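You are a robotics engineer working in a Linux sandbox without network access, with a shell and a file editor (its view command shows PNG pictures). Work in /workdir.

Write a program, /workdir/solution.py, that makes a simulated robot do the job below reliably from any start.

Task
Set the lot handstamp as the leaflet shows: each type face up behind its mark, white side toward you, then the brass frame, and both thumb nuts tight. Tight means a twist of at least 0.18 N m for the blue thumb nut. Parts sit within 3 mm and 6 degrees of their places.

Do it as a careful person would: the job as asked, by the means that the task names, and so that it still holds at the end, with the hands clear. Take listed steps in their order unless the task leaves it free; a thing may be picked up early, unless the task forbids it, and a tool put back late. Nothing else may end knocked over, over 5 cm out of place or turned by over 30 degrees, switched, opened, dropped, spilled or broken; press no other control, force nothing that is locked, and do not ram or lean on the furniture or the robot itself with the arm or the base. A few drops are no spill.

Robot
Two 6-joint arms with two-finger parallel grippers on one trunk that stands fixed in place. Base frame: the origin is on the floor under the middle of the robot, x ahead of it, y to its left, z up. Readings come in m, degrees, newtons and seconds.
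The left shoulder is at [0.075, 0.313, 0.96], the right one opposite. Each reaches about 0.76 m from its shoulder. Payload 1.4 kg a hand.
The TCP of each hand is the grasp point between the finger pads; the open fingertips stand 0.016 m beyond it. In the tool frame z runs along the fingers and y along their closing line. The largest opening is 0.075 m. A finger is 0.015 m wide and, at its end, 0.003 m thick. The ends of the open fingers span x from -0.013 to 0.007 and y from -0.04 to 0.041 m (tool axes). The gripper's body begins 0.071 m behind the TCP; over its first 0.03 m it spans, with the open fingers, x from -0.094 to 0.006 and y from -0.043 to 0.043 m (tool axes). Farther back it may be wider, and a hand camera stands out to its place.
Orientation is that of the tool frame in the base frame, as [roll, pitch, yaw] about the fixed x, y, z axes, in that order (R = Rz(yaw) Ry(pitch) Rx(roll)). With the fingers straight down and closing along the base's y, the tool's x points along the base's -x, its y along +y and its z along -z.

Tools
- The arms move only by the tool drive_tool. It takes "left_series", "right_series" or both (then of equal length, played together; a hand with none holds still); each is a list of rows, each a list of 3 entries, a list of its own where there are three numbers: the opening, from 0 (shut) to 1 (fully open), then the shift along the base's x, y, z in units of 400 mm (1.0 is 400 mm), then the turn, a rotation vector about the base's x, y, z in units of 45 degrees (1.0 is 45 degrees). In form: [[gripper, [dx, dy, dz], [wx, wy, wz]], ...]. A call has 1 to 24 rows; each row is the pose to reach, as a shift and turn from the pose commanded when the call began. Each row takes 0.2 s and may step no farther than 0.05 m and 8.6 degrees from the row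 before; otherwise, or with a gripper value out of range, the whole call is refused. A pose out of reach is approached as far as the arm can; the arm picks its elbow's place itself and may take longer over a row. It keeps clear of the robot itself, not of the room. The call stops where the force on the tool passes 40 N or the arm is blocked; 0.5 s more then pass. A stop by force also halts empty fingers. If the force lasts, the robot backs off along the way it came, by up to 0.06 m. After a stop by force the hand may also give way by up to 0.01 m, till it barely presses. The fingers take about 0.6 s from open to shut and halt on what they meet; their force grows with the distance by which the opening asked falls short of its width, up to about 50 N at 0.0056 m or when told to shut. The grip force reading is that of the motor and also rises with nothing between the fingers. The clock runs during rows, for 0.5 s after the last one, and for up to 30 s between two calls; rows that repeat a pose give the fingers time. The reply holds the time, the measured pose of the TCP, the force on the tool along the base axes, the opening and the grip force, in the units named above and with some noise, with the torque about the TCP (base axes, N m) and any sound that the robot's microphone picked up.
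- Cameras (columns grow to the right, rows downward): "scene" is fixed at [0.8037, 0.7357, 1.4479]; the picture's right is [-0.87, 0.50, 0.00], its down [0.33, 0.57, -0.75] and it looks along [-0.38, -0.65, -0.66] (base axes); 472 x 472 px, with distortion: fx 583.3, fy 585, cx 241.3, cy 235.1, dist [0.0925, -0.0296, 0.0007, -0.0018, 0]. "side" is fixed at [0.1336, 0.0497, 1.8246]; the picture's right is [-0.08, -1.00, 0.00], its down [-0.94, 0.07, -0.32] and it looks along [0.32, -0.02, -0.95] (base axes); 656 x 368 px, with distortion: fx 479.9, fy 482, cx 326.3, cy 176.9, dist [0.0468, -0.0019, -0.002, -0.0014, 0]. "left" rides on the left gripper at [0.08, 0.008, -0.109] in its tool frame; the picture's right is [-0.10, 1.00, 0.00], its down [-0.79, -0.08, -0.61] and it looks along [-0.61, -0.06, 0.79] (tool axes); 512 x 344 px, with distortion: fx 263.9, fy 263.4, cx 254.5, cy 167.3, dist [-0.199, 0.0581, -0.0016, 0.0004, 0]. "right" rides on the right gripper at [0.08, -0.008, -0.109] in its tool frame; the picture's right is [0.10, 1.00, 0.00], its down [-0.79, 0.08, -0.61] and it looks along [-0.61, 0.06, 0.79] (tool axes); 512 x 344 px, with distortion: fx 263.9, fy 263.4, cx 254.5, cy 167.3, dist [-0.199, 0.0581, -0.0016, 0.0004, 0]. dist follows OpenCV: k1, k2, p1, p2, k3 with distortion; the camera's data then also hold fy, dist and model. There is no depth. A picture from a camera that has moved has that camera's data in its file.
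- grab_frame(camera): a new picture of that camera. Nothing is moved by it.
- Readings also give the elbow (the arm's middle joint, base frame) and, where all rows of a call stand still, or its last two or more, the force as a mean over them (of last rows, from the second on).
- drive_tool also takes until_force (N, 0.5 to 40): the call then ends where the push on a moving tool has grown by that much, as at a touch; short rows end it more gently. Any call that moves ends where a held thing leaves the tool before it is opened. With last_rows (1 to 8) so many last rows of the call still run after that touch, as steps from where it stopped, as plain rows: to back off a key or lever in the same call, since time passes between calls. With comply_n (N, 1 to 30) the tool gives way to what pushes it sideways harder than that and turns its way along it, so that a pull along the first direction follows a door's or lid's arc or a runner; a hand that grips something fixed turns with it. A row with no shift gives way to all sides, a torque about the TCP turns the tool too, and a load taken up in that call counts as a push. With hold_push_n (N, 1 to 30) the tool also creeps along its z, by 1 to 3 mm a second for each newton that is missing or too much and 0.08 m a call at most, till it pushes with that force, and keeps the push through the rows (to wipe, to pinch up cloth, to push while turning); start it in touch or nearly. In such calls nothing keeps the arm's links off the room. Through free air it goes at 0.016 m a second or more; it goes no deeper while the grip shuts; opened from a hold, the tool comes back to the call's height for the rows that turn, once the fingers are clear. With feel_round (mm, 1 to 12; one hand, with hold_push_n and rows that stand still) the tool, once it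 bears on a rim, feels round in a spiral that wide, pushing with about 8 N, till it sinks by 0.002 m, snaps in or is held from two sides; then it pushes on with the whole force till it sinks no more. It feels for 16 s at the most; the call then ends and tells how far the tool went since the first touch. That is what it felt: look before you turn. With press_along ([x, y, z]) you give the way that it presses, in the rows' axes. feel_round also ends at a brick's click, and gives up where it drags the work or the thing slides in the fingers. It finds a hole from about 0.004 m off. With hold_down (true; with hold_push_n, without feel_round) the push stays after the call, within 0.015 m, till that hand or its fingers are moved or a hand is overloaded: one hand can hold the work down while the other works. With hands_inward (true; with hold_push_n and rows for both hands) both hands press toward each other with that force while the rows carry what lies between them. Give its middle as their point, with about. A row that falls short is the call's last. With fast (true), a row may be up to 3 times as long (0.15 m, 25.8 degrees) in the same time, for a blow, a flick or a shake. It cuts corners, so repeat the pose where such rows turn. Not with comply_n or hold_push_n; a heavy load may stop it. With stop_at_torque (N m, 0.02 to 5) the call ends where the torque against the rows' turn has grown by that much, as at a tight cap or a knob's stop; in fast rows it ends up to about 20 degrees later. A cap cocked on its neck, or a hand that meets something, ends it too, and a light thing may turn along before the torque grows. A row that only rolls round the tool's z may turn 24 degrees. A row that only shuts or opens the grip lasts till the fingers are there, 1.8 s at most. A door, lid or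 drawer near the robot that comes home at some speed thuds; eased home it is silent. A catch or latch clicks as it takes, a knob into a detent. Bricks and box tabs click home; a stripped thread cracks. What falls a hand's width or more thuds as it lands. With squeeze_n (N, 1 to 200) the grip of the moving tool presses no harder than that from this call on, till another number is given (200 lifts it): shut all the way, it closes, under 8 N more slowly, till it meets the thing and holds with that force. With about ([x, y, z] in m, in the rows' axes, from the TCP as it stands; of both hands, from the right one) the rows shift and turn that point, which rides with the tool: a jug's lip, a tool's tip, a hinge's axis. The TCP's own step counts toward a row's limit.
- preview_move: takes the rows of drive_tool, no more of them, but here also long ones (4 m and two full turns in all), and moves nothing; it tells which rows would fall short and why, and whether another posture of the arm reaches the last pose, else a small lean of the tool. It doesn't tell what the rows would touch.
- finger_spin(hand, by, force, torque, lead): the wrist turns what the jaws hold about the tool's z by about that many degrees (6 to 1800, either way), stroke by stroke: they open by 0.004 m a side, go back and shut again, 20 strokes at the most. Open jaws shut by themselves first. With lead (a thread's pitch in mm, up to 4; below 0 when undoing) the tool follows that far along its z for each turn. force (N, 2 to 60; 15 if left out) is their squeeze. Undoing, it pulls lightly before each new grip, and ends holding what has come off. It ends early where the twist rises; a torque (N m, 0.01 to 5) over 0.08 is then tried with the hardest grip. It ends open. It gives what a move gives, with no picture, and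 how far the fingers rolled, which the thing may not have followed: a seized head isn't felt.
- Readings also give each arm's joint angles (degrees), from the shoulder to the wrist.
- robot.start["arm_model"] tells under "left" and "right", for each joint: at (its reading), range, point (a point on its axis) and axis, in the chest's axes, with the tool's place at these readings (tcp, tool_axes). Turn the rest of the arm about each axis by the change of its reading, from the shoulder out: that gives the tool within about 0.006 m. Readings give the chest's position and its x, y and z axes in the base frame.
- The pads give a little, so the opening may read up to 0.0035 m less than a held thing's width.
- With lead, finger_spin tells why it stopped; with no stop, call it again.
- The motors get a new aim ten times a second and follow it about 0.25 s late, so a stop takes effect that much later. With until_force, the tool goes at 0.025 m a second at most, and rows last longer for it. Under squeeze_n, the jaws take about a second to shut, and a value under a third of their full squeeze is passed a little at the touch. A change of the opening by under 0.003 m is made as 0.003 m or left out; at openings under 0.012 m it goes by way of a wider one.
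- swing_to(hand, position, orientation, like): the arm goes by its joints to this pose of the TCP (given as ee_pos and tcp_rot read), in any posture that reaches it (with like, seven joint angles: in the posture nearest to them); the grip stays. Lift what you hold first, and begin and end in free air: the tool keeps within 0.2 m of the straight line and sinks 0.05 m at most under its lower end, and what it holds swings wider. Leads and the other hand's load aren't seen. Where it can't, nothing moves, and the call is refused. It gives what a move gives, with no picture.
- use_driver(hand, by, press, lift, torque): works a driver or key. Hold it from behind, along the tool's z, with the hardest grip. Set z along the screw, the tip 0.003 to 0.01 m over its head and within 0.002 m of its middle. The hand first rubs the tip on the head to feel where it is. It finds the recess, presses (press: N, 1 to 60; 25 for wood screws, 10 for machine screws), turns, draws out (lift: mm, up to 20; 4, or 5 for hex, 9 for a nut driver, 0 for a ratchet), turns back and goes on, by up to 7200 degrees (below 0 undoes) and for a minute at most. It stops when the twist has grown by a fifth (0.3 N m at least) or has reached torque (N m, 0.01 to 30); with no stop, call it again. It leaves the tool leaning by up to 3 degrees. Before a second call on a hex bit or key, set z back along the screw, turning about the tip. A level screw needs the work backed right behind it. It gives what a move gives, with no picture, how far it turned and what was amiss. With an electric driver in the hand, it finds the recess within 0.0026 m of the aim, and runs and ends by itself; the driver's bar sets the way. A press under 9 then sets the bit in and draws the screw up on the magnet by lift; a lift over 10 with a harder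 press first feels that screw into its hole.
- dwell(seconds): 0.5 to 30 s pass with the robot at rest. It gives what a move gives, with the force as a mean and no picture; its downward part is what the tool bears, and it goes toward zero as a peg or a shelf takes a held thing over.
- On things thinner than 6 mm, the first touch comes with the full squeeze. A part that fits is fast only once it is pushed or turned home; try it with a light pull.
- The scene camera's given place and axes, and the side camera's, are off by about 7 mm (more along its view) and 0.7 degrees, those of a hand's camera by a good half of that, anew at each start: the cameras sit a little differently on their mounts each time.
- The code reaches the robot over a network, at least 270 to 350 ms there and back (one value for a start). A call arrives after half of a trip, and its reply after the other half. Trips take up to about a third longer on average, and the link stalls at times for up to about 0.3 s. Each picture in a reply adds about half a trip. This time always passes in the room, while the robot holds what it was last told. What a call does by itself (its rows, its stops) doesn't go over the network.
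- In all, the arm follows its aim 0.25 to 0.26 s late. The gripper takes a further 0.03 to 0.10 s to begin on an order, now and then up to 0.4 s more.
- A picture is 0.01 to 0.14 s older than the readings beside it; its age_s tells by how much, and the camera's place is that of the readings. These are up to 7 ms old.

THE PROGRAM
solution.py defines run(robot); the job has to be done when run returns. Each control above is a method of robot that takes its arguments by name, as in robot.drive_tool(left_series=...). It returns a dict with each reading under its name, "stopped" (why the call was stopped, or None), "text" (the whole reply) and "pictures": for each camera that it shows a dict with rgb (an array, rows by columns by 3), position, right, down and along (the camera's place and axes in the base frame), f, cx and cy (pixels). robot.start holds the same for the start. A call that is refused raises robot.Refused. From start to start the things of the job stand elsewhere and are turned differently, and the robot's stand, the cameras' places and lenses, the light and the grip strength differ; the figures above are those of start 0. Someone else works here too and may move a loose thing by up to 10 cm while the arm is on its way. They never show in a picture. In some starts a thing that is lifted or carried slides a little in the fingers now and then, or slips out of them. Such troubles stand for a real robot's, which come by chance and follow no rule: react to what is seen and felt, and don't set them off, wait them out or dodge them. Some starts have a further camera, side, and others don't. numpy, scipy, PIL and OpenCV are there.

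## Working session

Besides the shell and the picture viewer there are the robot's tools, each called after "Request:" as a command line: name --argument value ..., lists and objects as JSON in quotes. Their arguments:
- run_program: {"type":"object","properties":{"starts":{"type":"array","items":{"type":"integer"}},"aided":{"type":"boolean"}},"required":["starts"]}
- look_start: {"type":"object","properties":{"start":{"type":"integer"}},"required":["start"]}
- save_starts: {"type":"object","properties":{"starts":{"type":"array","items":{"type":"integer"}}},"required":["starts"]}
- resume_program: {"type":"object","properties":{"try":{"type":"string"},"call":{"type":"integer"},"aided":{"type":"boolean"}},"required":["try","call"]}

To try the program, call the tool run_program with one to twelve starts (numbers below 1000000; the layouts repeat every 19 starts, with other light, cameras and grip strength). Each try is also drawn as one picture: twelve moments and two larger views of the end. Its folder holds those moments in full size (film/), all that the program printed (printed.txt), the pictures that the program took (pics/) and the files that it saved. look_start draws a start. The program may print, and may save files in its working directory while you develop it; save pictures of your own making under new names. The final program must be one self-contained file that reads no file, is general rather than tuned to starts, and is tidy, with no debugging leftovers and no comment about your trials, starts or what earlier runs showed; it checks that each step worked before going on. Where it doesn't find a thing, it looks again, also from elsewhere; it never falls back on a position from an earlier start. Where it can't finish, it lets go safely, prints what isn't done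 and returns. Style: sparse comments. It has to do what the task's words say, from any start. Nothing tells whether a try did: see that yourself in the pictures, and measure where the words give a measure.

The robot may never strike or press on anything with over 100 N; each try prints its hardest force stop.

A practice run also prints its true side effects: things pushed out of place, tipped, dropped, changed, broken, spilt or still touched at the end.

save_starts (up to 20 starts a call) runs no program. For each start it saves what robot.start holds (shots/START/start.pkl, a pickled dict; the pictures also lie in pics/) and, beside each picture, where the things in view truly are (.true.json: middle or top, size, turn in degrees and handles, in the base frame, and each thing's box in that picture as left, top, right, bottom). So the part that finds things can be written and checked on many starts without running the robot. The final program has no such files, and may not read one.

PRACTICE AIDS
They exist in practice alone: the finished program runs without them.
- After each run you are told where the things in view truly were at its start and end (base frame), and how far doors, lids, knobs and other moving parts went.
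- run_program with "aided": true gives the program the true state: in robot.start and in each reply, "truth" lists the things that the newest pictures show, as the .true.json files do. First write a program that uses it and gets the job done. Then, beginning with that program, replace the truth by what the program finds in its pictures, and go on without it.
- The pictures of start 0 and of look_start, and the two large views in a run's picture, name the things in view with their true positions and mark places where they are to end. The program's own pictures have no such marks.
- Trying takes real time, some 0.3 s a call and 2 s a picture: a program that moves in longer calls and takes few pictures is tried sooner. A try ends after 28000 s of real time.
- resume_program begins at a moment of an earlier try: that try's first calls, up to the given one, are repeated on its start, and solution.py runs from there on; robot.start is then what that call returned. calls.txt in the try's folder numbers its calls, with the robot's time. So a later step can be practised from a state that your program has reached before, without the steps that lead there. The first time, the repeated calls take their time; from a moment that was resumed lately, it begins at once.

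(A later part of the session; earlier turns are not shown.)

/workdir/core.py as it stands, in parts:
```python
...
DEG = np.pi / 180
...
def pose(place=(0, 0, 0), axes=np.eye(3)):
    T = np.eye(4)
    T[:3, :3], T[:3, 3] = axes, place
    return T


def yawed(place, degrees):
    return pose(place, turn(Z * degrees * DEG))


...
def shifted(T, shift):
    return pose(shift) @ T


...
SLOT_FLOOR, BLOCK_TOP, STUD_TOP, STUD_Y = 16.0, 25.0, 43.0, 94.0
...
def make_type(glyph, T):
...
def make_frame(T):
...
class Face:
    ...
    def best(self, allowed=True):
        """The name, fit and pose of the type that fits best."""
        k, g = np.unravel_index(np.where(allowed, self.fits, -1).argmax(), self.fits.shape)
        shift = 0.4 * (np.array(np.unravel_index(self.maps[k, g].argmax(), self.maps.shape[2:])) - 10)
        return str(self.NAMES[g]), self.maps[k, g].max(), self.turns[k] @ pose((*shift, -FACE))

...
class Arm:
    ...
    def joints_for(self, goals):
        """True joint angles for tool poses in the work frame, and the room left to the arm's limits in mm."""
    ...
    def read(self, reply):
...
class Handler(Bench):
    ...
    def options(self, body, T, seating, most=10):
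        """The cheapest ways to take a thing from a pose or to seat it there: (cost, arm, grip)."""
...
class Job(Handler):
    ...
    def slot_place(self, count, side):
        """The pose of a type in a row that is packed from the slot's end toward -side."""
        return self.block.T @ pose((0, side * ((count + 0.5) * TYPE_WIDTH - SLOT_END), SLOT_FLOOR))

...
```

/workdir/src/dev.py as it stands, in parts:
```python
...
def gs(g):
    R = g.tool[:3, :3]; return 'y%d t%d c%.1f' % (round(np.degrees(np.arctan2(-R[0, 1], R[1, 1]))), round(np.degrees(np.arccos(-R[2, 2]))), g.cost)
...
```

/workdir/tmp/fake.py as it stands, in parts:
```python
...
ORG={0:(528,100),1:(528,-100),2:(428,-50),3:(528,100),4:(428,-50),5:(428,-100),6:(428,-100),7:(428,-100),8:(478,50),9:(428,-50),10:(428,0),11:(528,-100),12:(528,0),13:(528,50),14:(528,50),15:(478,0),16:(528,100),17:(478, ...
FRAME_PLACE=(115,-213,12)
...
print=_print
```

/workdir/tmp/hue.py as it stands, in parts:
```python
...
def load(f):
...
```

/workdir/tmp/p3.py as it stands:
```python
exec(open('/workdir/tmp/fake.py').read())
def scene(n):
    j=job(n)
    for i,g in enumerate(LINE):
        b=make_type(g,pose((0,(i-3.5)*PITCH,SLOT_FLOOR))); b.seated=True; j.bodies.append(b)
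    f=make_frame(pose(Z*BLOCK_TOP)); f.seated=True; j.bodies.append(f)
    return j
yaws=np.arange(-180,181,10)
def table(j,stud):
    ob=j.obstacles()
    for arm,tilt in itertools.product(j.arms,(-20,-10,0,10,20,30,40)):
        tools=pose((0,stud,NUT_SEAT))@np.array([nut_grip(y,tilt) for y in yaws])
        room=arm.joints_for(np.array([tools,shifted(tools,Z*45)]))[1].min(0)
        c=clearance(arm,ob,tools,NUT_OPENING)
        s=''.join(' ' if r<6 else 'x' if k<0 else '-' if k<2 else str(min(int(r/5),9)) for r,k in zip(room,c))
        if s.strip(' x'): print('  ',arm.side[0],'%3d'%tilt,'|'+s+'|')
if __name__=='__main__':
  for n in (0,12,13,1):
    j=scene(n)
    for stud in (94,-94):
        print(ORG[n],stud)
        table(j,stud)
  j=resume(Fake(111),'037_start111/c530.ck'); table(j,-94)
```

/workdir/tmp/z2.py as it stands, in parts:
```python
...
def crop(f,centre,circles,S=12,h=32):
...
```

Request:
run_program --starts '[125]' --aided true

```text
start 125: the program ran to its end; ended at 82 s after 41 calls; force stops 0; side effects: none; picture: runs/047_start125/film.png
truly, at the start (base frame, m): figure nine type middle [0.483, 0.205, 0.74], turned -90.0 degrees; figure two type middle [0.483, 0.117, 0.74], turned -90.0 degrees; letter l type middle [0.483, 0.073, 0.74], turned -90.0 degrees; figure three type middle [0.545, 0.161, 0.74], turned -90.0 degrees; figure seven type middle [0.545, 0.117, 0.74], turned -90.0 degrees; figure four type middle [0.545, 0.073, 0.74], turned -90.0 degrees; letter t type middle [0.483, -0.361, 0.74], turned -90.0 degrees; letter o type middle [0.483, -0.405, 0.74], turned -90.0 degrees; brass clamp frame middle [0.643, -0.313, 0.738], turned -90.0 degrees; blue thumb nut middle [0.553, -0.295, 0.728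], turned -90.0 degrees; blue thumb nut middle [0.564, -0.378, 0.728], turned 149.0 degrees; packing carton front flap middle [0.57, 0.365, 0.87], turned to 6.0 degrees (shut -90.0, open 60.0); packing carton left flap middle [0.63, 0.45, 0.866], turned to 7.0 degrees (shut -90.0, open 60.0); figure one type middle [0.483, -0.317, 0.74], turned -90.0 degrees; packing carton right flap middle [0.63, 0.28, 0.866], turned to 5.0 degrees (shut -90.0, open 60.0); letter f type middle [0.483, -0.273, 0.74], turned -90.0 degrees
truly, at the end (base frame, m): figure nine type middle [0.483, 0.205, 0.74], turned -90.0 degrees; figure two type middle [0.483, 0.117, 0.74], turned -90.0 degrees; letter l type middle [0.483, 0.073, 0.74], turned -90.0 degrees; figure three type middle [0.545, 0.161, 0.74], turned -90.0 degrees; figure seven type middle [0.545, 0.117, 0.74], turned -90.0 degrees; figure four type middle [0.545, 0.073, 0.74], turned -90.0 degrees; letter t type middle [0.483, -0.361, 0.74], turned -90.0 degrees; letter o type middle [0.483, -0.405, 0.74], turned -90.0 degrees; brass clamp frame middle [0.643, -0.313, 0.738], turned -90.0 degrees; blue thumb nut middle [0.553, -0.295, 0.728], turned -90.0 degrees; blue thumb nut middle [0.564, -0.378, 0.728], turned 149.0 degrees; packing carton front flap middle [0.57, 0.365, 0.87], turned to 6.0 degrees (shut -90.0, open 60.0); packing carton left flap middle [0.63, 0.45, 0.866], turned to 7.0 degrees (shut -90.0, open 60.0); figure one type middle [0.483, -0.317, 0.74], turned -90.0 degrees; packing carton right flap middle [0.63, 0.28, 0.866], turned to 5.0 degrees (shut -90.0, open 60.0); letter f type middle [0.483, -0.273, 0.74], turned -90.0 degrees
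truly, parts that move: packing carton front flap turns from -90 (shut) to 60 (open) degrees: 6 at the start, 6 to 6 on the way, 6 at the end; packing carton left flap turns from -90 (shut) to 60 (open) degrees: 7 at the start, 7 to 7 on the way, 7 at the end; packing carton right flap turns from -90 (shut) to 60 (open) degrees: 5 at the start, 5 to 5 on the way, 5 at the end
30 83 93 0
   33 [-0.2 -2.1  2.9 -2.3 -0.3 -0.3] F[-2.2, -2.5, -0.6] M[0.0, -0.01, 0.0]
   28 [-0.2 -1.4  1.8 -5.4 -0.3 -0.3] F[-3.7, -2.2, -0.4] M[0.06, -0.14, 0.01]
   24 [ -0.2  -1.6   7.  -10.7  -0.3  -0.3] F[-13.1, -7.2, -3.7] M[0.17, -0.28, 0.02]
     [-0.2 -0.7  6.8 -9.7 -0.3 -0.3] F[-9.7, -5.2, -2.5] M[0.17, -0.25, 0.01]
30 83 93 100
   33 [-0.1 -2.4  3.4 -2.5 -0.2 -0.2] F[-2.9, -1.5, -0.6] M[0.04, -0.02, -0.04]
   28 [-0.2 -2.   3.  -4.8 -0.2 -0.2] F[-3.5, -2.2, -0.4] M[0.06, -0.1, 0.02]
   24 [-0.1 -2.5  5.  -9.  -0.2 -0.2] F[-5.6, -3.3, -2.3] M[0.12, -0.21, -0.02]
     [-0.1 -2.5  5.5 -9.  -0.2 -0.2] F[-6.1, -3.7, -1.8] M[0.15, -0.2, 0.03]
30 83 73 0
   33 [-0.1 -2.6  2.8 -2.3  0.1  0. ] F[-1.7, -1.6, -0.8] M[-0.03, -0.02, -0.01]
   28 [-0.1 -2.1  3.9 -2.1  0.1  0. ] F[-2.4, -1.9, -0.8] M[0.0, -0.02, -0.03]
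   24 [-0.1 -2.1  6.2 -2.1  0.1  0. ] F[-9.7, -6.2, -1.8] M[0.03, -0.02, -0.03]
     [-0.1 -1.9  6.8 -1.7  0.1  0. ] F[-10.2, -5.7, -1.8] M[0.0, -0.04, 0.01]
30 65 93 0
   33 [-0.1 -1.5  0.7 -1.1  0.1  0. ] F[-3.4, -2.1, -2.0] M[-0.01, -0.05, 0.0]
   28 [-0.1 -0.9  0.9 -3.1  0.1  0. ] F[-2.5, -1.4, -0.4] M[0.07, -0.1, 0.04]
   24 [-0.2 -1.4  2.2 -6.6  0.1  0. ] F[-2.4, -1.0, -0.9] M[0.09, -0.19, -0.02]
     [-0.1 -1.4  2.1 -6.6  0.1  0. ] F[-2.1, -1.2, -1.5] M[0.06, -0.15, 0.04]
-45 83 93 0
   33 [ 0.3 -1.5  2.4 -1.7  0.4  0. ] F[-2.0, 1.8, -1.5] M[-0.01, 0.0, -0.02]
   28 [ 0.2 -1.4  1.8 -1.2  0.4  0. ] F[-2.2, 2.0, -0.3] M[-0.02, 0.0, 0.01]
   24 [ 0.2 -1.7  2.2 -1.9  0.4  0. ] F[-1.7, 1.3, 0.1] M[-0.07, 0.02, -0.01]
     [ 0.2 -1.6  2.2 -1.9  0.4  0. ] F[-1.0, 2.0, -0.5] M[0.01, 0.0, -0.06]
```

```bash
cd /workdir && cat tmp/fake.py tmp/p7.py; grep -n "joints_for\|reach_costs" src/[a-h]_*.py | cut -c1-170
```

```text
import sys,pickle,json,glob,time; sys.path.insert(0,'/workdir')
import numpy as np
exec(open('/workdir/core.py').read()+open('/workdir/src/dev.py').read())
ORG={0:(528,100),1:(528,-100),2:(428,-50),3:(528,100),4:(428,-50),5:(428,-100),6:(428,-100),7:(428,-100),8:(478,50),9:(428,-50),10:(428,0),11:(528,-100),12:(528,0),13:(528,50),14:(528,50),15:(478,0),16:(528,100),17:(478,50),18:(478,50)}
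FRAME_PLACE=(115,-213,12)
class Fake:
    Refused=Exception
    def __init__(s,n): s.start=pickle.load(open(f'/workdir/shots/{n}/start.pkl','rb'))
def job(n):
    j=Job(Fake(n))
    for a in j.arms: a.base=pose(-np.array((*ORG[n%19],722.)))
    return j
print=_print
exec(open('/workdir/tmp/p3.py').read().split("if __name__")[0])
for n in (0,1,2,5,8,10,12,13,15):
    j=scene(n); j.frame=j.bodies[-1]
    print(ORG[n],end=' ')
    for stud in (94,-94):
        j.active=None
        try: print(short(j.strokes_for(np.array([0,stud,NUT_SEAT]))),end=' ')
        except Trouble as t: print(t,end=' ')
        for p in ((25,-195),(36,-261)):
            b=make_nut(yawed((*p,0),17)); j.bodies.append(b); t=time.time()
            print(short(j.plan(b,pose((0,stud,39)))),'%.1fs'%(time.time()-t),end=' '); j.bodies.remove(b)
    j.bodies.remove(j.frame); b=make_frame(yawed(FRAME_PLACE,180)); j.bodies.append(b)
    print('FRAME',short(j.plan(b,pose(Z*BLOCK_TOP))))
src/d_arm.py:70:    def joints_for(self, goals):
src/d_arm.py:288:        q = self.joints_for(tool)[0]
src/e_plan.py:60:def reach_costs(arm, tools):
src/e_plan.py:65:        room = arm.joints_for(np.array([tools[downward], shifted(tools[downward], Z * 45)]))[1].min(0)
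src/f_bench.py:40:        if arm.joints_for(goal)[1] < 2 or clearance(arm, obstacles, [goal], width, load)[0] < 0:
src/f_bench.py:46:            q, room = arm.joints_for(np.array([vias[0], vias[2], vias[3], vias[1], goal]))
src/f_bench.py:77:        costs = np.array([reach_costs(arm, tools) + taste + 1.5 * (arm is not self.active) for arm in arms])
src/g_job.py:20:            costs, ways = reach_costs(arm, tools) + [g.cost for g in grips] + self.whims(len(grips)), []
src/g_job.py:43:        there = np.array([cost + reach_costs(arm, spots @ grip.down) for cost, arm, grip in takes])
src/g_job.py:44:        back = np.array([cost + reach_costs(arm, spots @ grip.tool) for cost, arm, grip in seats]
src/g_job.py:69:        rightings = [(reach_costs(arm, spots @ grip.down).min(), arm, grip) for arm in self.arms
src/g_job.py:81:            for cost, T in zip(seat_cost + reach_costs(arm, poses @ grip.tool), poses):
src/g_job.py:412:                                   for cost, grip, tool in zip(reach_costs(arm, tools), grips, tools)), key=by_first)
src/g_job.py:441:            good = reach_costs(arm, tools) < 2.5
src/g_job.py:461:            return arm.joints_for(np.array([at(yaw) for yaw in np.linspace(begin, end, abs(end - begin) // 7 + 2)]))[0]
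```

```bash
cd /workdir && cat > tmp/p9.py <<'EOF'
exec(open('/workdir/tmp/p3.py').read().split("if __name__")[0])
def elb(arm,tool): return arm.joints_for(np.array([tool,shifted(tool,Z*45)]))[0][:,2].min()/DEG
for n in (0,13,12,1,8,15):
    j=scene(n); print(ORG[n])
    for side in (1,-1):
      line=[];added=[]
      for count in range(8):
        b=make_type('L',j.slot_place(count,side)); best={}
        for c,arm,g in j.options(b,b.T,True,200):
            t=int(gs(g).split()[1][1:]); e=elb(arm,b.T@g.tool); k=(t)
            best[k]=max(best.get(k,(0,'')),(round(e),arm.side[0]))
        line.append(' '.join('%d:%d%s'%(k,*v) for k,v in sorted(best.items()) if k in(10,20,30,40)))
        b.seated=True; j.bodies.append(b); added.append(b)
      print('  side',side,' | '.join(line[i] for i in (0,2,3,4,5,7)))
      if side==1:
        for b in added: j.bodies.remove(b)
    f=[b for b in j.bodies if b.kind=='frame']
    for b in f: j.bodies.remove(b)
    b=make_frame(yawed(FRAME_PLACE,0)); j.bodies.append(b)
    print('  frame seat',[(a.side[0],gs(g),round(elb(a,pose(Z*BLOCK_TOP)@g.tool))) for c,a,g in j.options(b,pose(Z*BLOCK_TOP),True)][:5])
    print('  frame take',[(a.side[0],gs(g),round(elb(a,b.T@g.tool))) for c,a,g in j.options(b,b.T,False,40)][:7])
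EOF
python tmp/p9.py
```

```text
(528, 100)
  side 1  |  |  |  |  | 
  side -1  |  |  |  |  | 
  frame seat [('l', 'y90 t0 c0.0', 56), ('l', 'y90 t10 c0.2', 64), ('l', 'y-90 t20 c0.8', 56), ('l', 'y90 t20 c0.8', 69), ('l', 'y-90 t10 c0.2', 45)]
  frame take [('r', 'y-90 t21 c6.2', 43), ('r', 'y-90 t27 c6.8', 46), ('r', 'y-90 t25 c6.2', 39), ('r', 'y-90 t20 c6.7', 43), ('r', 'y90 t35 c7.9', 46), ('r', 'y-90 t19 c5.5', 34), ('r', 'y-90 t18 c6.0', 35)]
(528, 50)
  side 1  |  |  |  |  | 
  side -1  |  |  |  |  | 
  frame seat [('l', 'y90 t10 c0.2', 56), ('l', 'y90 t20 c0.8', 64), ('l', 'y-90 t30 c1.9', 57), ('l', 'y90 t30 c1.9', 70), ('l', 'y90 t0 c0.0', 43)]
  frame take [('r', 'y-90 t21 c6.2', 49), ('r', 'y-90 t18 c6.0', 46), ('r', 'y-90 t20 c6.7', 52), ('r', 'y-90 t19 c5.5', 42), ('r', 'y-90 t27 c6.8', 49), ('r', 'y90 t27 c6.8', 47), ('r', 'y-90 t25 c6.2', 42)]
(528, 0)
  side 1  |  |  |  |  | 
  side -1  |  |  |  |  | 
  frame seat [('l', 'y-90 t30 c1.9', 45), ('r', 'y90 t30 c1.9', 45), ('l', 'y90 t20 c0.8', 56), ('r', 'y-90 t20 c0.8', 56), ('l', 'y90 t30 c1.9', 65)]
  frame take [('r', 'y-90 t18 c6.0', 51), ('r', 'y-90 t21 c6.2', 51), ('r', 'y-90 t16 c5.3', 44), ('r', 'y-90 t19 c5.5', 44), ('r', 'y-90 t20 c6.7', 57), ('r', 'y90 t21 c6.2', 47), ('r', 'y90 t27 c6.8', 52)]
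(528, -100)
  side 1  |  |  |  |  | 
  side -1  |  |  |  |  | 
  frame seat [('r', 'y-90 t0 c0.0', 56), ('r', 'y-90 t10 c0.2', 64), ('r', 'y90 t20 c0.8', 56), ('r', 'y-90 t20 c0.8', 69), ('r', 'y90 t10 c0.2', 45)]
  frame take [('r', 'y90 t18 c6.0', 51), ('r', 'y90 t21 c6.2', 53), ('r', 'y-90 t18 c6.0', 50), ('r', 'y90 t19 c5.5', 46), ('r', 'y-90 t21 c6.2', 53), ('r', 'y90 t16 c5.3', 45), ('r', 'y90 t20 c6.7', 57)]
(478, 50)
  side 1  |  |  |  |  | 
  side -1  |  |  |  |  | 
  frame seat [('l', 'y-90 t10 c0.2', 59), ('l', 'y-90 t20 c0.8', 71), ('l', 'y-90 t0 c0.0', 43), ('l', 'y-90 t30 c1.9', 80), ('r', 'y90 t30 c1.9', 59)]
  frame take [('r', 'y-90 t12 c2.5', 51), ('r', 'y-90 t10 c3.3', 55), ('r', 'y-90 t21 c3.2', 53), ('r', 'y-90 t14 c3.5', 59), ('r', 'y-90 t22 c4.2', 60), ('r', 'y90 t22 c4.2', 56), ('r', 'y-90 t13 c4.3', 63)]
(478, 0)
  side 1  |  |  |  |  | 
  side -1  |  |  |  |  | 
  frame seat [('l', 'y-90 t20 c0.8', 59), ('r', 'y90 t20 c0.8', 59), ('l', 'y-90 t30 c1.9', 71), ('r', 'y90 t30 c1.9', 71), ('l', 'y-90 t10 c0.2', 40)]
  frame take [('r', 'y-90 t12 c2.5', 53), ('r', 'y-90 t7 c2.3', 51), ('r', 'y-90 t10 c3.3', 60), ('r', 'y-90 t14 c3.5', 60), ('r', 'y90 t14 c3.5', 56), ('r', 'y-90 t21 c3.2', 52), ('r', 'y90 t21 c3.2', 51)]
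```

```bash
cd /workdir && sed -n 1,12p tmp/p3.py | cut -c1-220; sed -i 's/j=scene(n); print(ORG\[n\])/j=job(n); print(ORG[n])/; /frame seat/d; /frame take/d' tmp/p9.py && python tmp/p9.py
```

```text
exec(open('/workdir/tmp/fake.py').read())
def scene(n):
    j=job(n)
    for i,g in enumerate(LINE):
        b=make_type(g,pose((0,(i-3.5)*PITCH,SLOT_FLOOR))); b.seated=True; j.bodies.append(b)
    f=make_frame(pose(Z*BLOCK_TOP)); f.seated=True; j.bodies.append(f)
    return j
yaws=np.arange(-180,181,10)
def table(j,stud):
    ob=j.obstacles()
    for arm,tilt in itertools.product(j.arms,(-20,-10,0,10,20,30,40)):
        tools=pose((0,stud,NUT_SEAT))@np.array([nut_grip(y,tilt) for y in yaws])
(528, 100)
  side 1 10:55l 20:64l 30:70l 40:74l | 10:60l 20:67l 30:71l | 10:62l 20:68l 30:72l | 10:64l 20:69l 30:72l | 10:65l 20:70l 30:73l | 10:67l 20:71l 30:73l
  side -1 10:68l 20:71l 30:73l 40:73l | 10:49l 20:58l | 10:45l 20:56l | 10:40l 20:53l | 10:34l 20:50l | 20:41l
(528, 50)
  side 1 10:42r 20:56r 30:64r 40:71r | 10:51l 20:61l 30:68l | 10:54l 20:63l 30:69l | 10:56l 20:65l 30:70l | 10:59l 20:66l 30:71l | 10:63l 20:68l 30:72l
  side -1 10:63l 20:69l 30:72l 40:75l | 20:47l | 20:43l | 20:38l |  | 20:55r 30:64r
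(528, 0)
  side 1 10:55r 20:64r 30:70r 40:74r | 30:61l | 20:54l 30:63l | 10:44l 20:57l 30:65l | 10:48l 20:59l 30:67l | 10:55l 20:63l 30:70l
  side -1 10:55l 20:64l 30:70l 40:74l | 30:61r | 20:54r 30:63r | 10:44r 20:57r 30:65r | 10:48r 20:59r 30:67r | 10:55r 20:63r 30:69r
(528, -100)
  side 1 10:68r 20:71r 30:73r 40:73r | 10:49r 20:58r | 10:45r 20:56r | 10:40r 20:53r | 10:34r 20:50r | 20:41r
  side -1 10:55r 20:64r 30:70r 40:74r | 10:60r 20:67r 30:72r | 10:62r 20:68r 30:72r | 10:64r 20:69r 30:72r | 10:65r 20:70r 30:73r | 10:67r 20:71r 30:73r
(478, 50)
  side 1 10:40r 20:58r 30:85r 40:90r | 10:75l 20:82l 30:88l | 10:77l 20:84l 30:89l | 10:79l 20:85l 30:90l | 10:81l 20:87l 30:91l | 10:84l 20:89l 30:92l
  side -1 10:84l 20:89l 30:92l 40:94l | 10:63l 20:73l | 10:60l 20:70l | 10:56l 20:67l | 10:51l 20:64l | 10:38l 20:57l 30:85r
(478, 0)
  side 1 10:78r 20:85r 30:90r 40:93r | 10:48r 20:62r | 10:41r 20:58r | 10:32r 20:79l 30:86l | 20:81l 30:87l | 10:78l 20:85l 30:90l
  side -1 10:78l 20:85l 30:90l 40:93l | 10:48l 20:62l | 10:41l 20:58l | 10:33l 20:79r 30:86r | 20:81r 30:87r | 10:78r 20:85r 30:90r
```

```bash
cd /workdir && for n in 120 121 123; do echo == $n; grep -n -B5 -A3 "not where it was" runs/039_start$n/trace.txt | cut -c1-210 | head -34; done
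```

```text
== 120
172-  pick right type 3[-56.1 39.0 -0.1 | -0.1 0.1 -60.2] y90 t0 c0.2
173-    k094 r t564 0.86 [0.4 -1.7 -0.1 | -0.2 -0.3 -0.1] block:87/327 9:100/17 2:73/69 3:70/79  
174-    k095 r t567 0.86 [0.1 0.0 -0.3 | 0.1 0.0 -0.1] block:92/259 2:93/33 3:68/91 7:92/60 4:79/79  
175-    k096 r t567 0.83 [-0.1 -0.0 -0.1 | -0.0 -0.0 0.0] block:92/262 2:87/33 7:88/60 4:83/79 4:33/60  
176-   stock -type 3[-55.4 39.2 -0.3 | 0.1 -0.3 -60.2] +type 4[-53.5 36.5 0.0 | -0.0 -0.0 -144.0]
177:>> Trouble: the type 3 is not where it was
178-  clear_hand
179-  check_line
180-  view_from [ 0.1 -8.6 46.9] 50
--
195-  pick right type 3[-55.5 39.1 -0.0 | 0.0 -0.0 -60.1] y90 t0 c0.2
196-    k101 r t588 0.88 [-1.1 0.5 -0.3 | 0.1 0.1 0.2] block:87/387 9:0/2 2:88/22 3:69/79  
197-    k102 r t590 0.85 [-0.3 -0.1 -0.3 | 0.0 0.0 0.1] block:92/272 2:89/24 7:92/60 4:91/75 3:62/111  
198-    k103 r t590 0.82 [-0.0 -0.1 -0.1 | 0.0 0.0 0.0] block:89/270 2:100/24 7:88/61 4:82/75 4:31/62  
199-   stock -type 3[-55.5 39.3 -0.0 | -0.1 -0.2 -60.4] +type 4[-53.8 36.4 0.0 | -0.0 -0.0 -144.0]
200:>> Trouble: the type 3 is not where it was
201-  clear_hand
202-  check_line
203-  view_from [ 0.2 -8.6 46.6] 50
--
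218-  pick right type 3[-55.6 39.2 -0.0 | 0.1 -0.0 -59.7] y90 t0 c0.2
219-    k108 r t610 0.86 [-1.0 0.3 0.1 | -0.1 0.1 0.1] block:83/388 9:100/11 2:100/9 3:71/80  
220-    k109 r t612 0.85 [-0.5 0.3 0.2 | 0.0 0.0 0.2] block:93/265 2:91/27 7:88/60 4:83/75 3:73/101  
221-    k110 r t612 0.83 [-0.0 -0.0 -0.1 | -0.0 -0.0 -0.0] block:89/264 2:100/26 7:71/60 4:86/77 4:35/64  
222-   stock -type 3[-55.6 39.3 -0.0 | 0.0 -0.2 -60.3] +type 4[-53.5 36.3 0.0 | -0.0 -0.0 -144.0]
223:>> Trouble: the type 3 is not where it was
224-  clear_hand
225-  check_line
226-  view_from [ 0.2 -8.6 46.6] 50
== 121
176-  pick right type 3[-57.2 42.1 -0.1 | -0.2 0.1 -59.9] y90 t0 c0.2
177-    k096 r t585 0.84 [0.2 -1.4 -0.5 | -0.3 -0.4 -0.2] block:80/360 9:100/20 2:70/69 3:60/81  
178-    k097 r t590 0.82 [-0.4 -0.4 -0.7 | -0.0 0.1 -0.0] block:89/272 9:100/2 2:86/50 3:64/100 7:86/59 4:83/78  
179-    k098 r t590 0.82 [-0.1 -0.0 -0.0 | 0.0 -0.0 0.0] block:89/270 9:100/2 2:82/50 7:87/59 4:83/78 4:32/59  
180-   stock -type 3[-56.6 42.4 -0.2 | -0.1 -0.3 -60.1] +type 4[-54.8 39.6 0.0 | -0.0 -0.0 -144.0]!
181:>> Trouble: the type 3 is not where it was
182-  clear_hand
183-  check_line
184-  view_from [ 0.2 -8.5 46.9] 50
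--
199-   stock -type 4[-54.8 39.6 0.0 | -0.0 -0.0 -144.0] +type 3[-56.6 42.7 -0.0 | -0.0 -0.0 -58.9]!
200-  pick right type 3[-56.6 42.7 -0.0 | -0.0 -0.0 -58.9] y90 t0 c0.2
201-    k103 r t612 0.85 [-1.1 1.0 0.1 | 0.1 0.0 0.3] block:82/351 9:84/23 3:59/81  
202-    k104 r t612 0.83 [0.0 -0.0 -0.1 | 0.0 -0.0 -0.0] block:82/353 9:84/23 2:71/70 4:27/48  
203-   stock -type 3[-56.9 42.5 -0.0 | -0.0 -0.1 -60.0] +type 4[-54.8 39.8 0.0 | -0.0 -0.0 -144.0]
204:>> Trouble: the type 3 is not where it was
205-  clear_hand
206-  check_line
207-  view_from [ 0.3 -8.5 46.6] 50
--
223-   stock -type 4[-55.7 40.5 0.0 | -0.0 -0.0 -149.1] +type 3[-56.9 42.4 -0.0 | 0.0 -0.1 -60.1]!
224-  pick right type 3[-56.9 42.4 -0.0 | 0.0 -0.1 -60.1] y90 t0 c0.2
225-    k110 r t637 0.83 [1.2 -0.9 -0.4 | 0.2 0.1 -0.2] block:78/351 2:73/39 3:68/88  
226-    k111 r t637 0.82 [0.1 0.3 0.2 | 0.1 -0.0 0.0] block:79/346 2:76/40 4:25/53  
227-   stock -type 3[-56.9 42.4 -0.0 | -0.0 -0.2 -59.8] +type 4[-55.0 39.3 -0.0 | -0.0 -0.0 -144.0]
228:>> Trouble: the type 3 is not where it was
229-  clear_hand
230-  check_line
231-  view_from [ 0.3 -8.5 46.6] 50
--
245-    k115 r t654 0.85 [0.5 0.9 -0.1 | 0.0 0.2 -0.0] block:84/402 3:69/107  
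246-  pick right type 3[-56.7 42.6 -0.0 | 0.0 -0.1 -59.9] y90 t0 c1.0
247-    k116 r t659 0.84 [-0.9 0.4 0.5 | 0.0 0.0 0.2] block:76/352 9:100/20 2:69/71 3:56/83  
248-    k117 r t659 0.83 [-0.0 -0.0 -0.1 | 0.0 -0.1 -0.0] block:77/353 9:88/20 2:74/71 4:32/56  
== 123
44-done add_type clock 122 cpu 5
45-checkpoint c52 call 52
46-  pick right type O[-44.7 -305.5 0.0 | 0.0 0.0 -2.5] y90 t0 c0.2
47-    k022 r t126 0.56 [2.1 3.3 -0.6 | 0.5 -0.1 -0.0] O:25/59 T:61/56  
48-    k023 r t132 0.59 [0.1 0.1 -0.2 | 0.0 0.1 -0.1] O:36/75 T:57/72  
49:>> Trouble: the type O is not where it was
50-  clear_hand
51-  check_line
52-  view_from [  0.  -49.6  46.7] 50
```

```bash
cd /workdir && cat > tmp/crop.py <<'EOF'
import sys,cv2,pickle,numpy as np
# crop.py out cols files(kNNN base path) : raw + overlay crop round the fingers
out,cols=sys.argv[1],int(sys.argv[2]); ims=[]
for f in sys.argv[3:]:
    raw=pickle.load(open(f+'.pkl','rb'))['pic']['rgb']
    raw=cv2.resize((255*(raw[:,:,::-1]/255)**.7).astype(np.uint8),None,fx=2,fy=2,interpolation=cv2.INTER_CUBIC)[::-1,::-1]
    ov=cv2.imread(f+'.jpg')
    im=np.hstack([x[250:560,380:660] for x in (raw,ov)]).copy(); cv2.putText(im,f[-13:],(5,18),0,0.55,(0,255,255),1); ims.append(im)
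while len(ims)%cols: ims.append(ims[0]*0)
cv2.imwrite(out,np.vstack([np.hstack(ims[i:i+cols]) for i in range(0,len(ims),cols)]))
EOF
python tmp/crop.py tmp/o.png 3 runs/039_start120/k095 runs/039_start121/k097 runs/039_start121/k103 runs/039_start123/k022 runs/039_start123/k023; sed -n 52,100p runs/039_start123/trace.txt | cut -c1-200
```

```text
  view_from [  0.  -49.6  46.7] 50
    k024 r t140 0.79 [1.1 -3.6 0.7 | -0.3 -0.0 -0.2] block:89/434  
  offset type L[-0.0 -49.6 16.0 | -0.0 0.0 0.0] -> 0.2
  view_from [ -44.7 -305.5   18.7] 55
    k025 r t144 0.68 [1.2 1.9 -0.0 | -0.2 0.0 0.2] block:63/96 O:65/127  
    k026 r t144 0.76 [-0.0 -0.0 -0.0 | -0.0 0.0 -0.0] block:62/96 L:61/94  
   stock -type O[-44.5 -304.9 0.0 | 0.1 0.1 -0.3] +type L[-44.5 -304.2 -0.0 | 0.1 0.0 4.3]
  view_from [ -44.5 -304.2   18.7] 55
    k027 r t149 0.70 [0.7 0.4 0.5 | 0.0 -0.1 -0.1] block:68/176 L:65/93  
    k028 r t149 0.69 [0.1 -0.0 0.0 | 0.0 0.0 -0.0] block:66/176 O:76/100  
   stock -type L[-44.7 -304.4 -0.0 | 0.0 0.0 2.4] +type O[-44.8 -304.4 -0.0 | -0.1 0.0 2.3]
  view_from [ -44.8 -304.4   18.7] 55
    k029 r t154 0.76 [0.0 -1.2 0.7 | 0.0 0.0 -0.3] block:67/98 O:67/82  
  view_from [-10   0  15] 90
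    k030 r t159 0.85 [0.1 -2.7 -0.9 | -0.1 0.3 -0.1] block:87/391  
  view_from [ -10 -145   15] 90
    k031 r t164 0.78 [-0.5 1.9 0.2 | 0.1 0.0 0.3] block:81/374  
  view_from [-120    0   15] 90
    k032 r t170 0.75 [0.6 -1.4 0.5 | -0.2 0.1 -0.1] block:87/248  
  view_from [-120 -145   15] 90
    k033 r t174 0.75 [0.8 0.6 0.0 | -0.1 -0.1 0.2] block:78/293  
  view_from [ 120 -160   15] 90
    k034 r t178 0.88 [0.3 0.9 -0.4 | 0.1 -0.3 -0.1] block:98/216  
  view_from [-10 145  15] 90
    k035 r t184 0.80 [0.3 -1.9 -1.8 | -0.3 0.5 -0.2] block:86/331  
  view_from [-120  145   15] 90
    k036 r t189 0.74 [0.4 -0.9 -1.5 | -0.3 0.1 -0.0] block:61/145  
  view_from [ -10 -290   15] 90
    k037 r t196 0.78 [1.1 1.7 1.1 | -0.4 -0.5 0.2] block:83/142  
  pick right type O[-44.7 -304.9 -0.0 | -0.1 0.1 0.1] y90 t0 c0.2
    k038 r t203 0.59 [1.8 -1.4 0.4 | 0.5 -0.3 -0.3] O:48/48  
    k039 r t203 0.61 [-0.3 0.1 -0.0 | 0.0 0.0 -0.0] O:60/54  
   stock -type T[-44.8 -260.8 0.0 | -0.3 0.1 1.6] +type 1[-45.4 -260.5 0.0 | -0.0 0.0 -179.5]!
    k040 r t211 0.67 [-0.2 0.6 -0.3 | 0.2 -0.0 -0.0] O:68/77 1:77/46  
     send 2 [-43.9 -302.0 36.6 | -0.7 0.1 90.6] F[0.9, -0.3, -0.6] M[0.0, -0.01, 0.0] o15.5 f16
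    k041 r t218 0.64 [-0.2 0.4 -1.5 | 0.1 -0.0 -0.1] nut:83/63 O:64/58 1:89/15  
    k042 r t220 0.63 [0.3 -0.5 0.2 | -0.1 -0.1 -0.1] O:75/64 held [-42.9 -304.9 45.7 | 0.5 -0.6 0.4]  TRUE[ 0.1 -1.  -0.5] y-0 t0/1
    k043 r t228 0.81 [0.0 0.1 -0.2 | -0.0 0.1 0.4] block:83/203 L:73/36 O:73/56 held [-3.6 -31.1 59.2 | -0.4 4.7 0.7]  TRUE[ 0.2 -0.1 -1.9] y-1 t5/5
    k044 r t232 0.84 [-0.9 -0.6 -0.4 | -0.1 0.2 0.1] block:100/223 L:67/36 O:61/39 held [-4.8 -34.5 31.5 | -1.1 4.2 0.4]  TRUE[-0.5  1.2 -2.2] y-0 t5/4
     work [-2.0 -35.5 25.8 | 0.0 4.4 -0.1] F[0.9, 1.1, 7.2] M[-0.01, 0.14, 0.01] o15.5 f16
    k045 r t240 0.82 [0.7 -2.7 -1.6 | -0.0 0.3 -0.2] block:94/223 L:63/38 O:67/43 held [-0.8 -34.0 30.7 | 0.8 4.3 -0.6]  TRUE[-0.6  0.2 -2.4] y-0 t5/4
     work [-0.8 -35.9 24.7 | 0.0 4.2 -0.2] F[-0.3, 0.1, 5.5] M[0.05, 0.12, -0.03] o15.5 f16
    k046 r t248 0.86 [0.6 -0.9 -0.5 | 0.1 0.0 -0.1] block:97/252 L:67/35 O:64/44 held [-3.1 -33.7 30.8 | -0.1 4.5 0.0]  TRUE[-0.3  0.7 -1.5] y-0 t5/4
     work [0.8 -34.7 17.6 | -0.0 4.1 -0.2] F[0.5, 0.9, 4.9] M[-0.01, 0.05, 0.01] o15.5 f17
     work [2.5 -37.1 17.1 | 0.7 -0.5 0.0] F[1.4, 2.8, 3.6] M[0.03, 0.02, 0.03] o15.5 f16
    k047 r t260 0.73 [-2.0 0.8 0.6 | -0.1 0.2 0.2] block:95/144 L:65/33 O:69/33 held [0.2 -36.7 17.9 | 0.1 -0.1 0.2]  TRUE[-0.1  0.7 -1.7] y-0 t0/0
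    k048 r t264 0.88 [0.1 0.3 -0.1 | -0.0 -0.1 0.1] block:97/262 L:100/11 O:39/47  
  offset type O[0.0 -35.7 16.0 | 0.0 0.0 0.1] -> -0.2
done add_type clock 264 cpu 33
```

View /workdir/tmp/o.png

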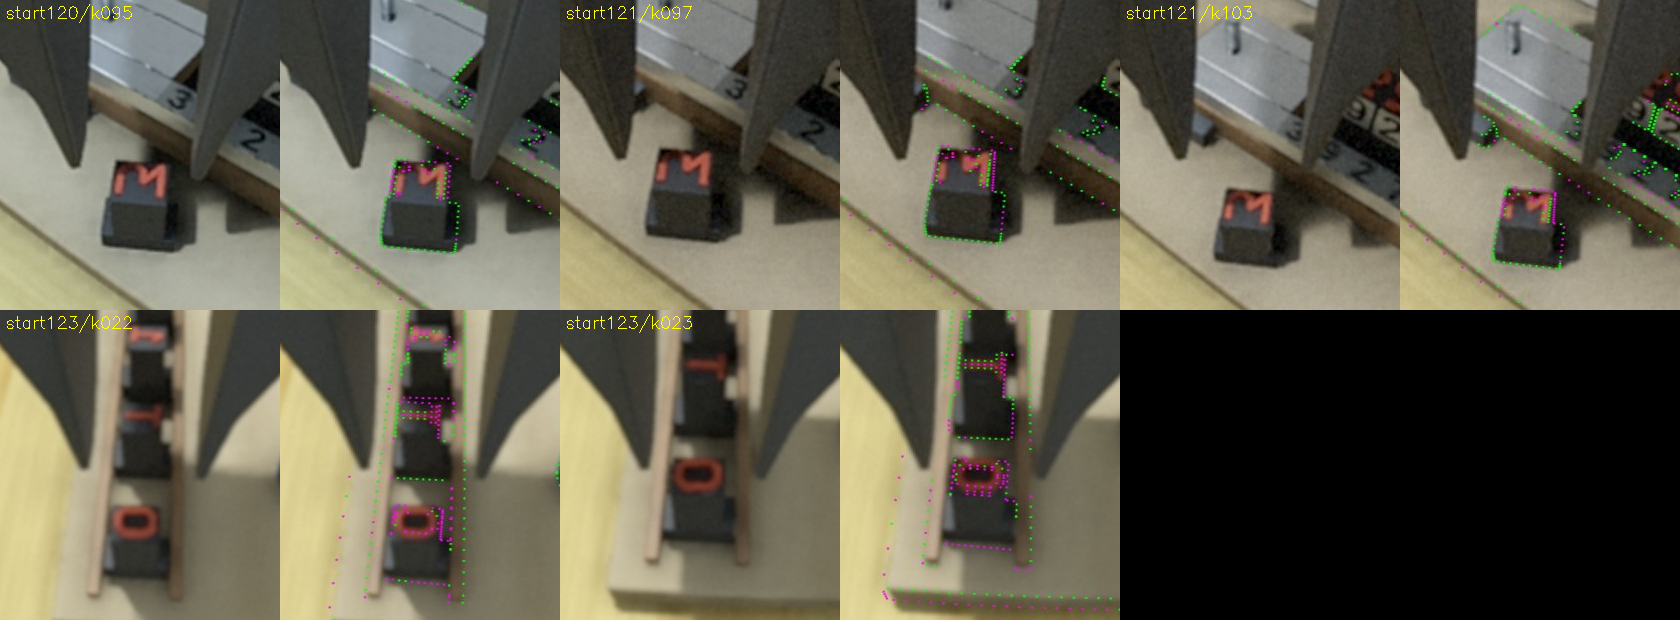

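```bash
cd /workdir; ls; wc -l src/*.py; cat mk.sh
```

```text
__pycache__
core.py
geo.py
kin.py
lib0.py
mk.sh
model0.py
pics
runs
shots
solution.py
src
start0
tmp
trk.py
    86 src/a_geom.py
   256 src/b_model.py
   263 src/c_vision.py
   173 src/c_vision2.py
   294 src/d_arm.py
   131 src/dev.py
    75 src/e_plan.py
   352 src/f_bench.py
   564 src/g_job.py
    23 src/x1.py
    24 src/x10.py
     6 src/x11.py
    13 src/x12.py
    14 src/x13.py
    20 src/x2.py
    14 src/x3.py
    23 src/x4.py
    26 src/x5.py
    21 src/x6.py
    16 src/x7.py
     5 src/x8.py
    13 src/x9.py
  2412 total
#!/bin/bash
cd /workdir; cat src/[a-h]_*.py > core.py; cat core.py src/dev.py "$@" > solution.py; python -m py_compile solution.py
```

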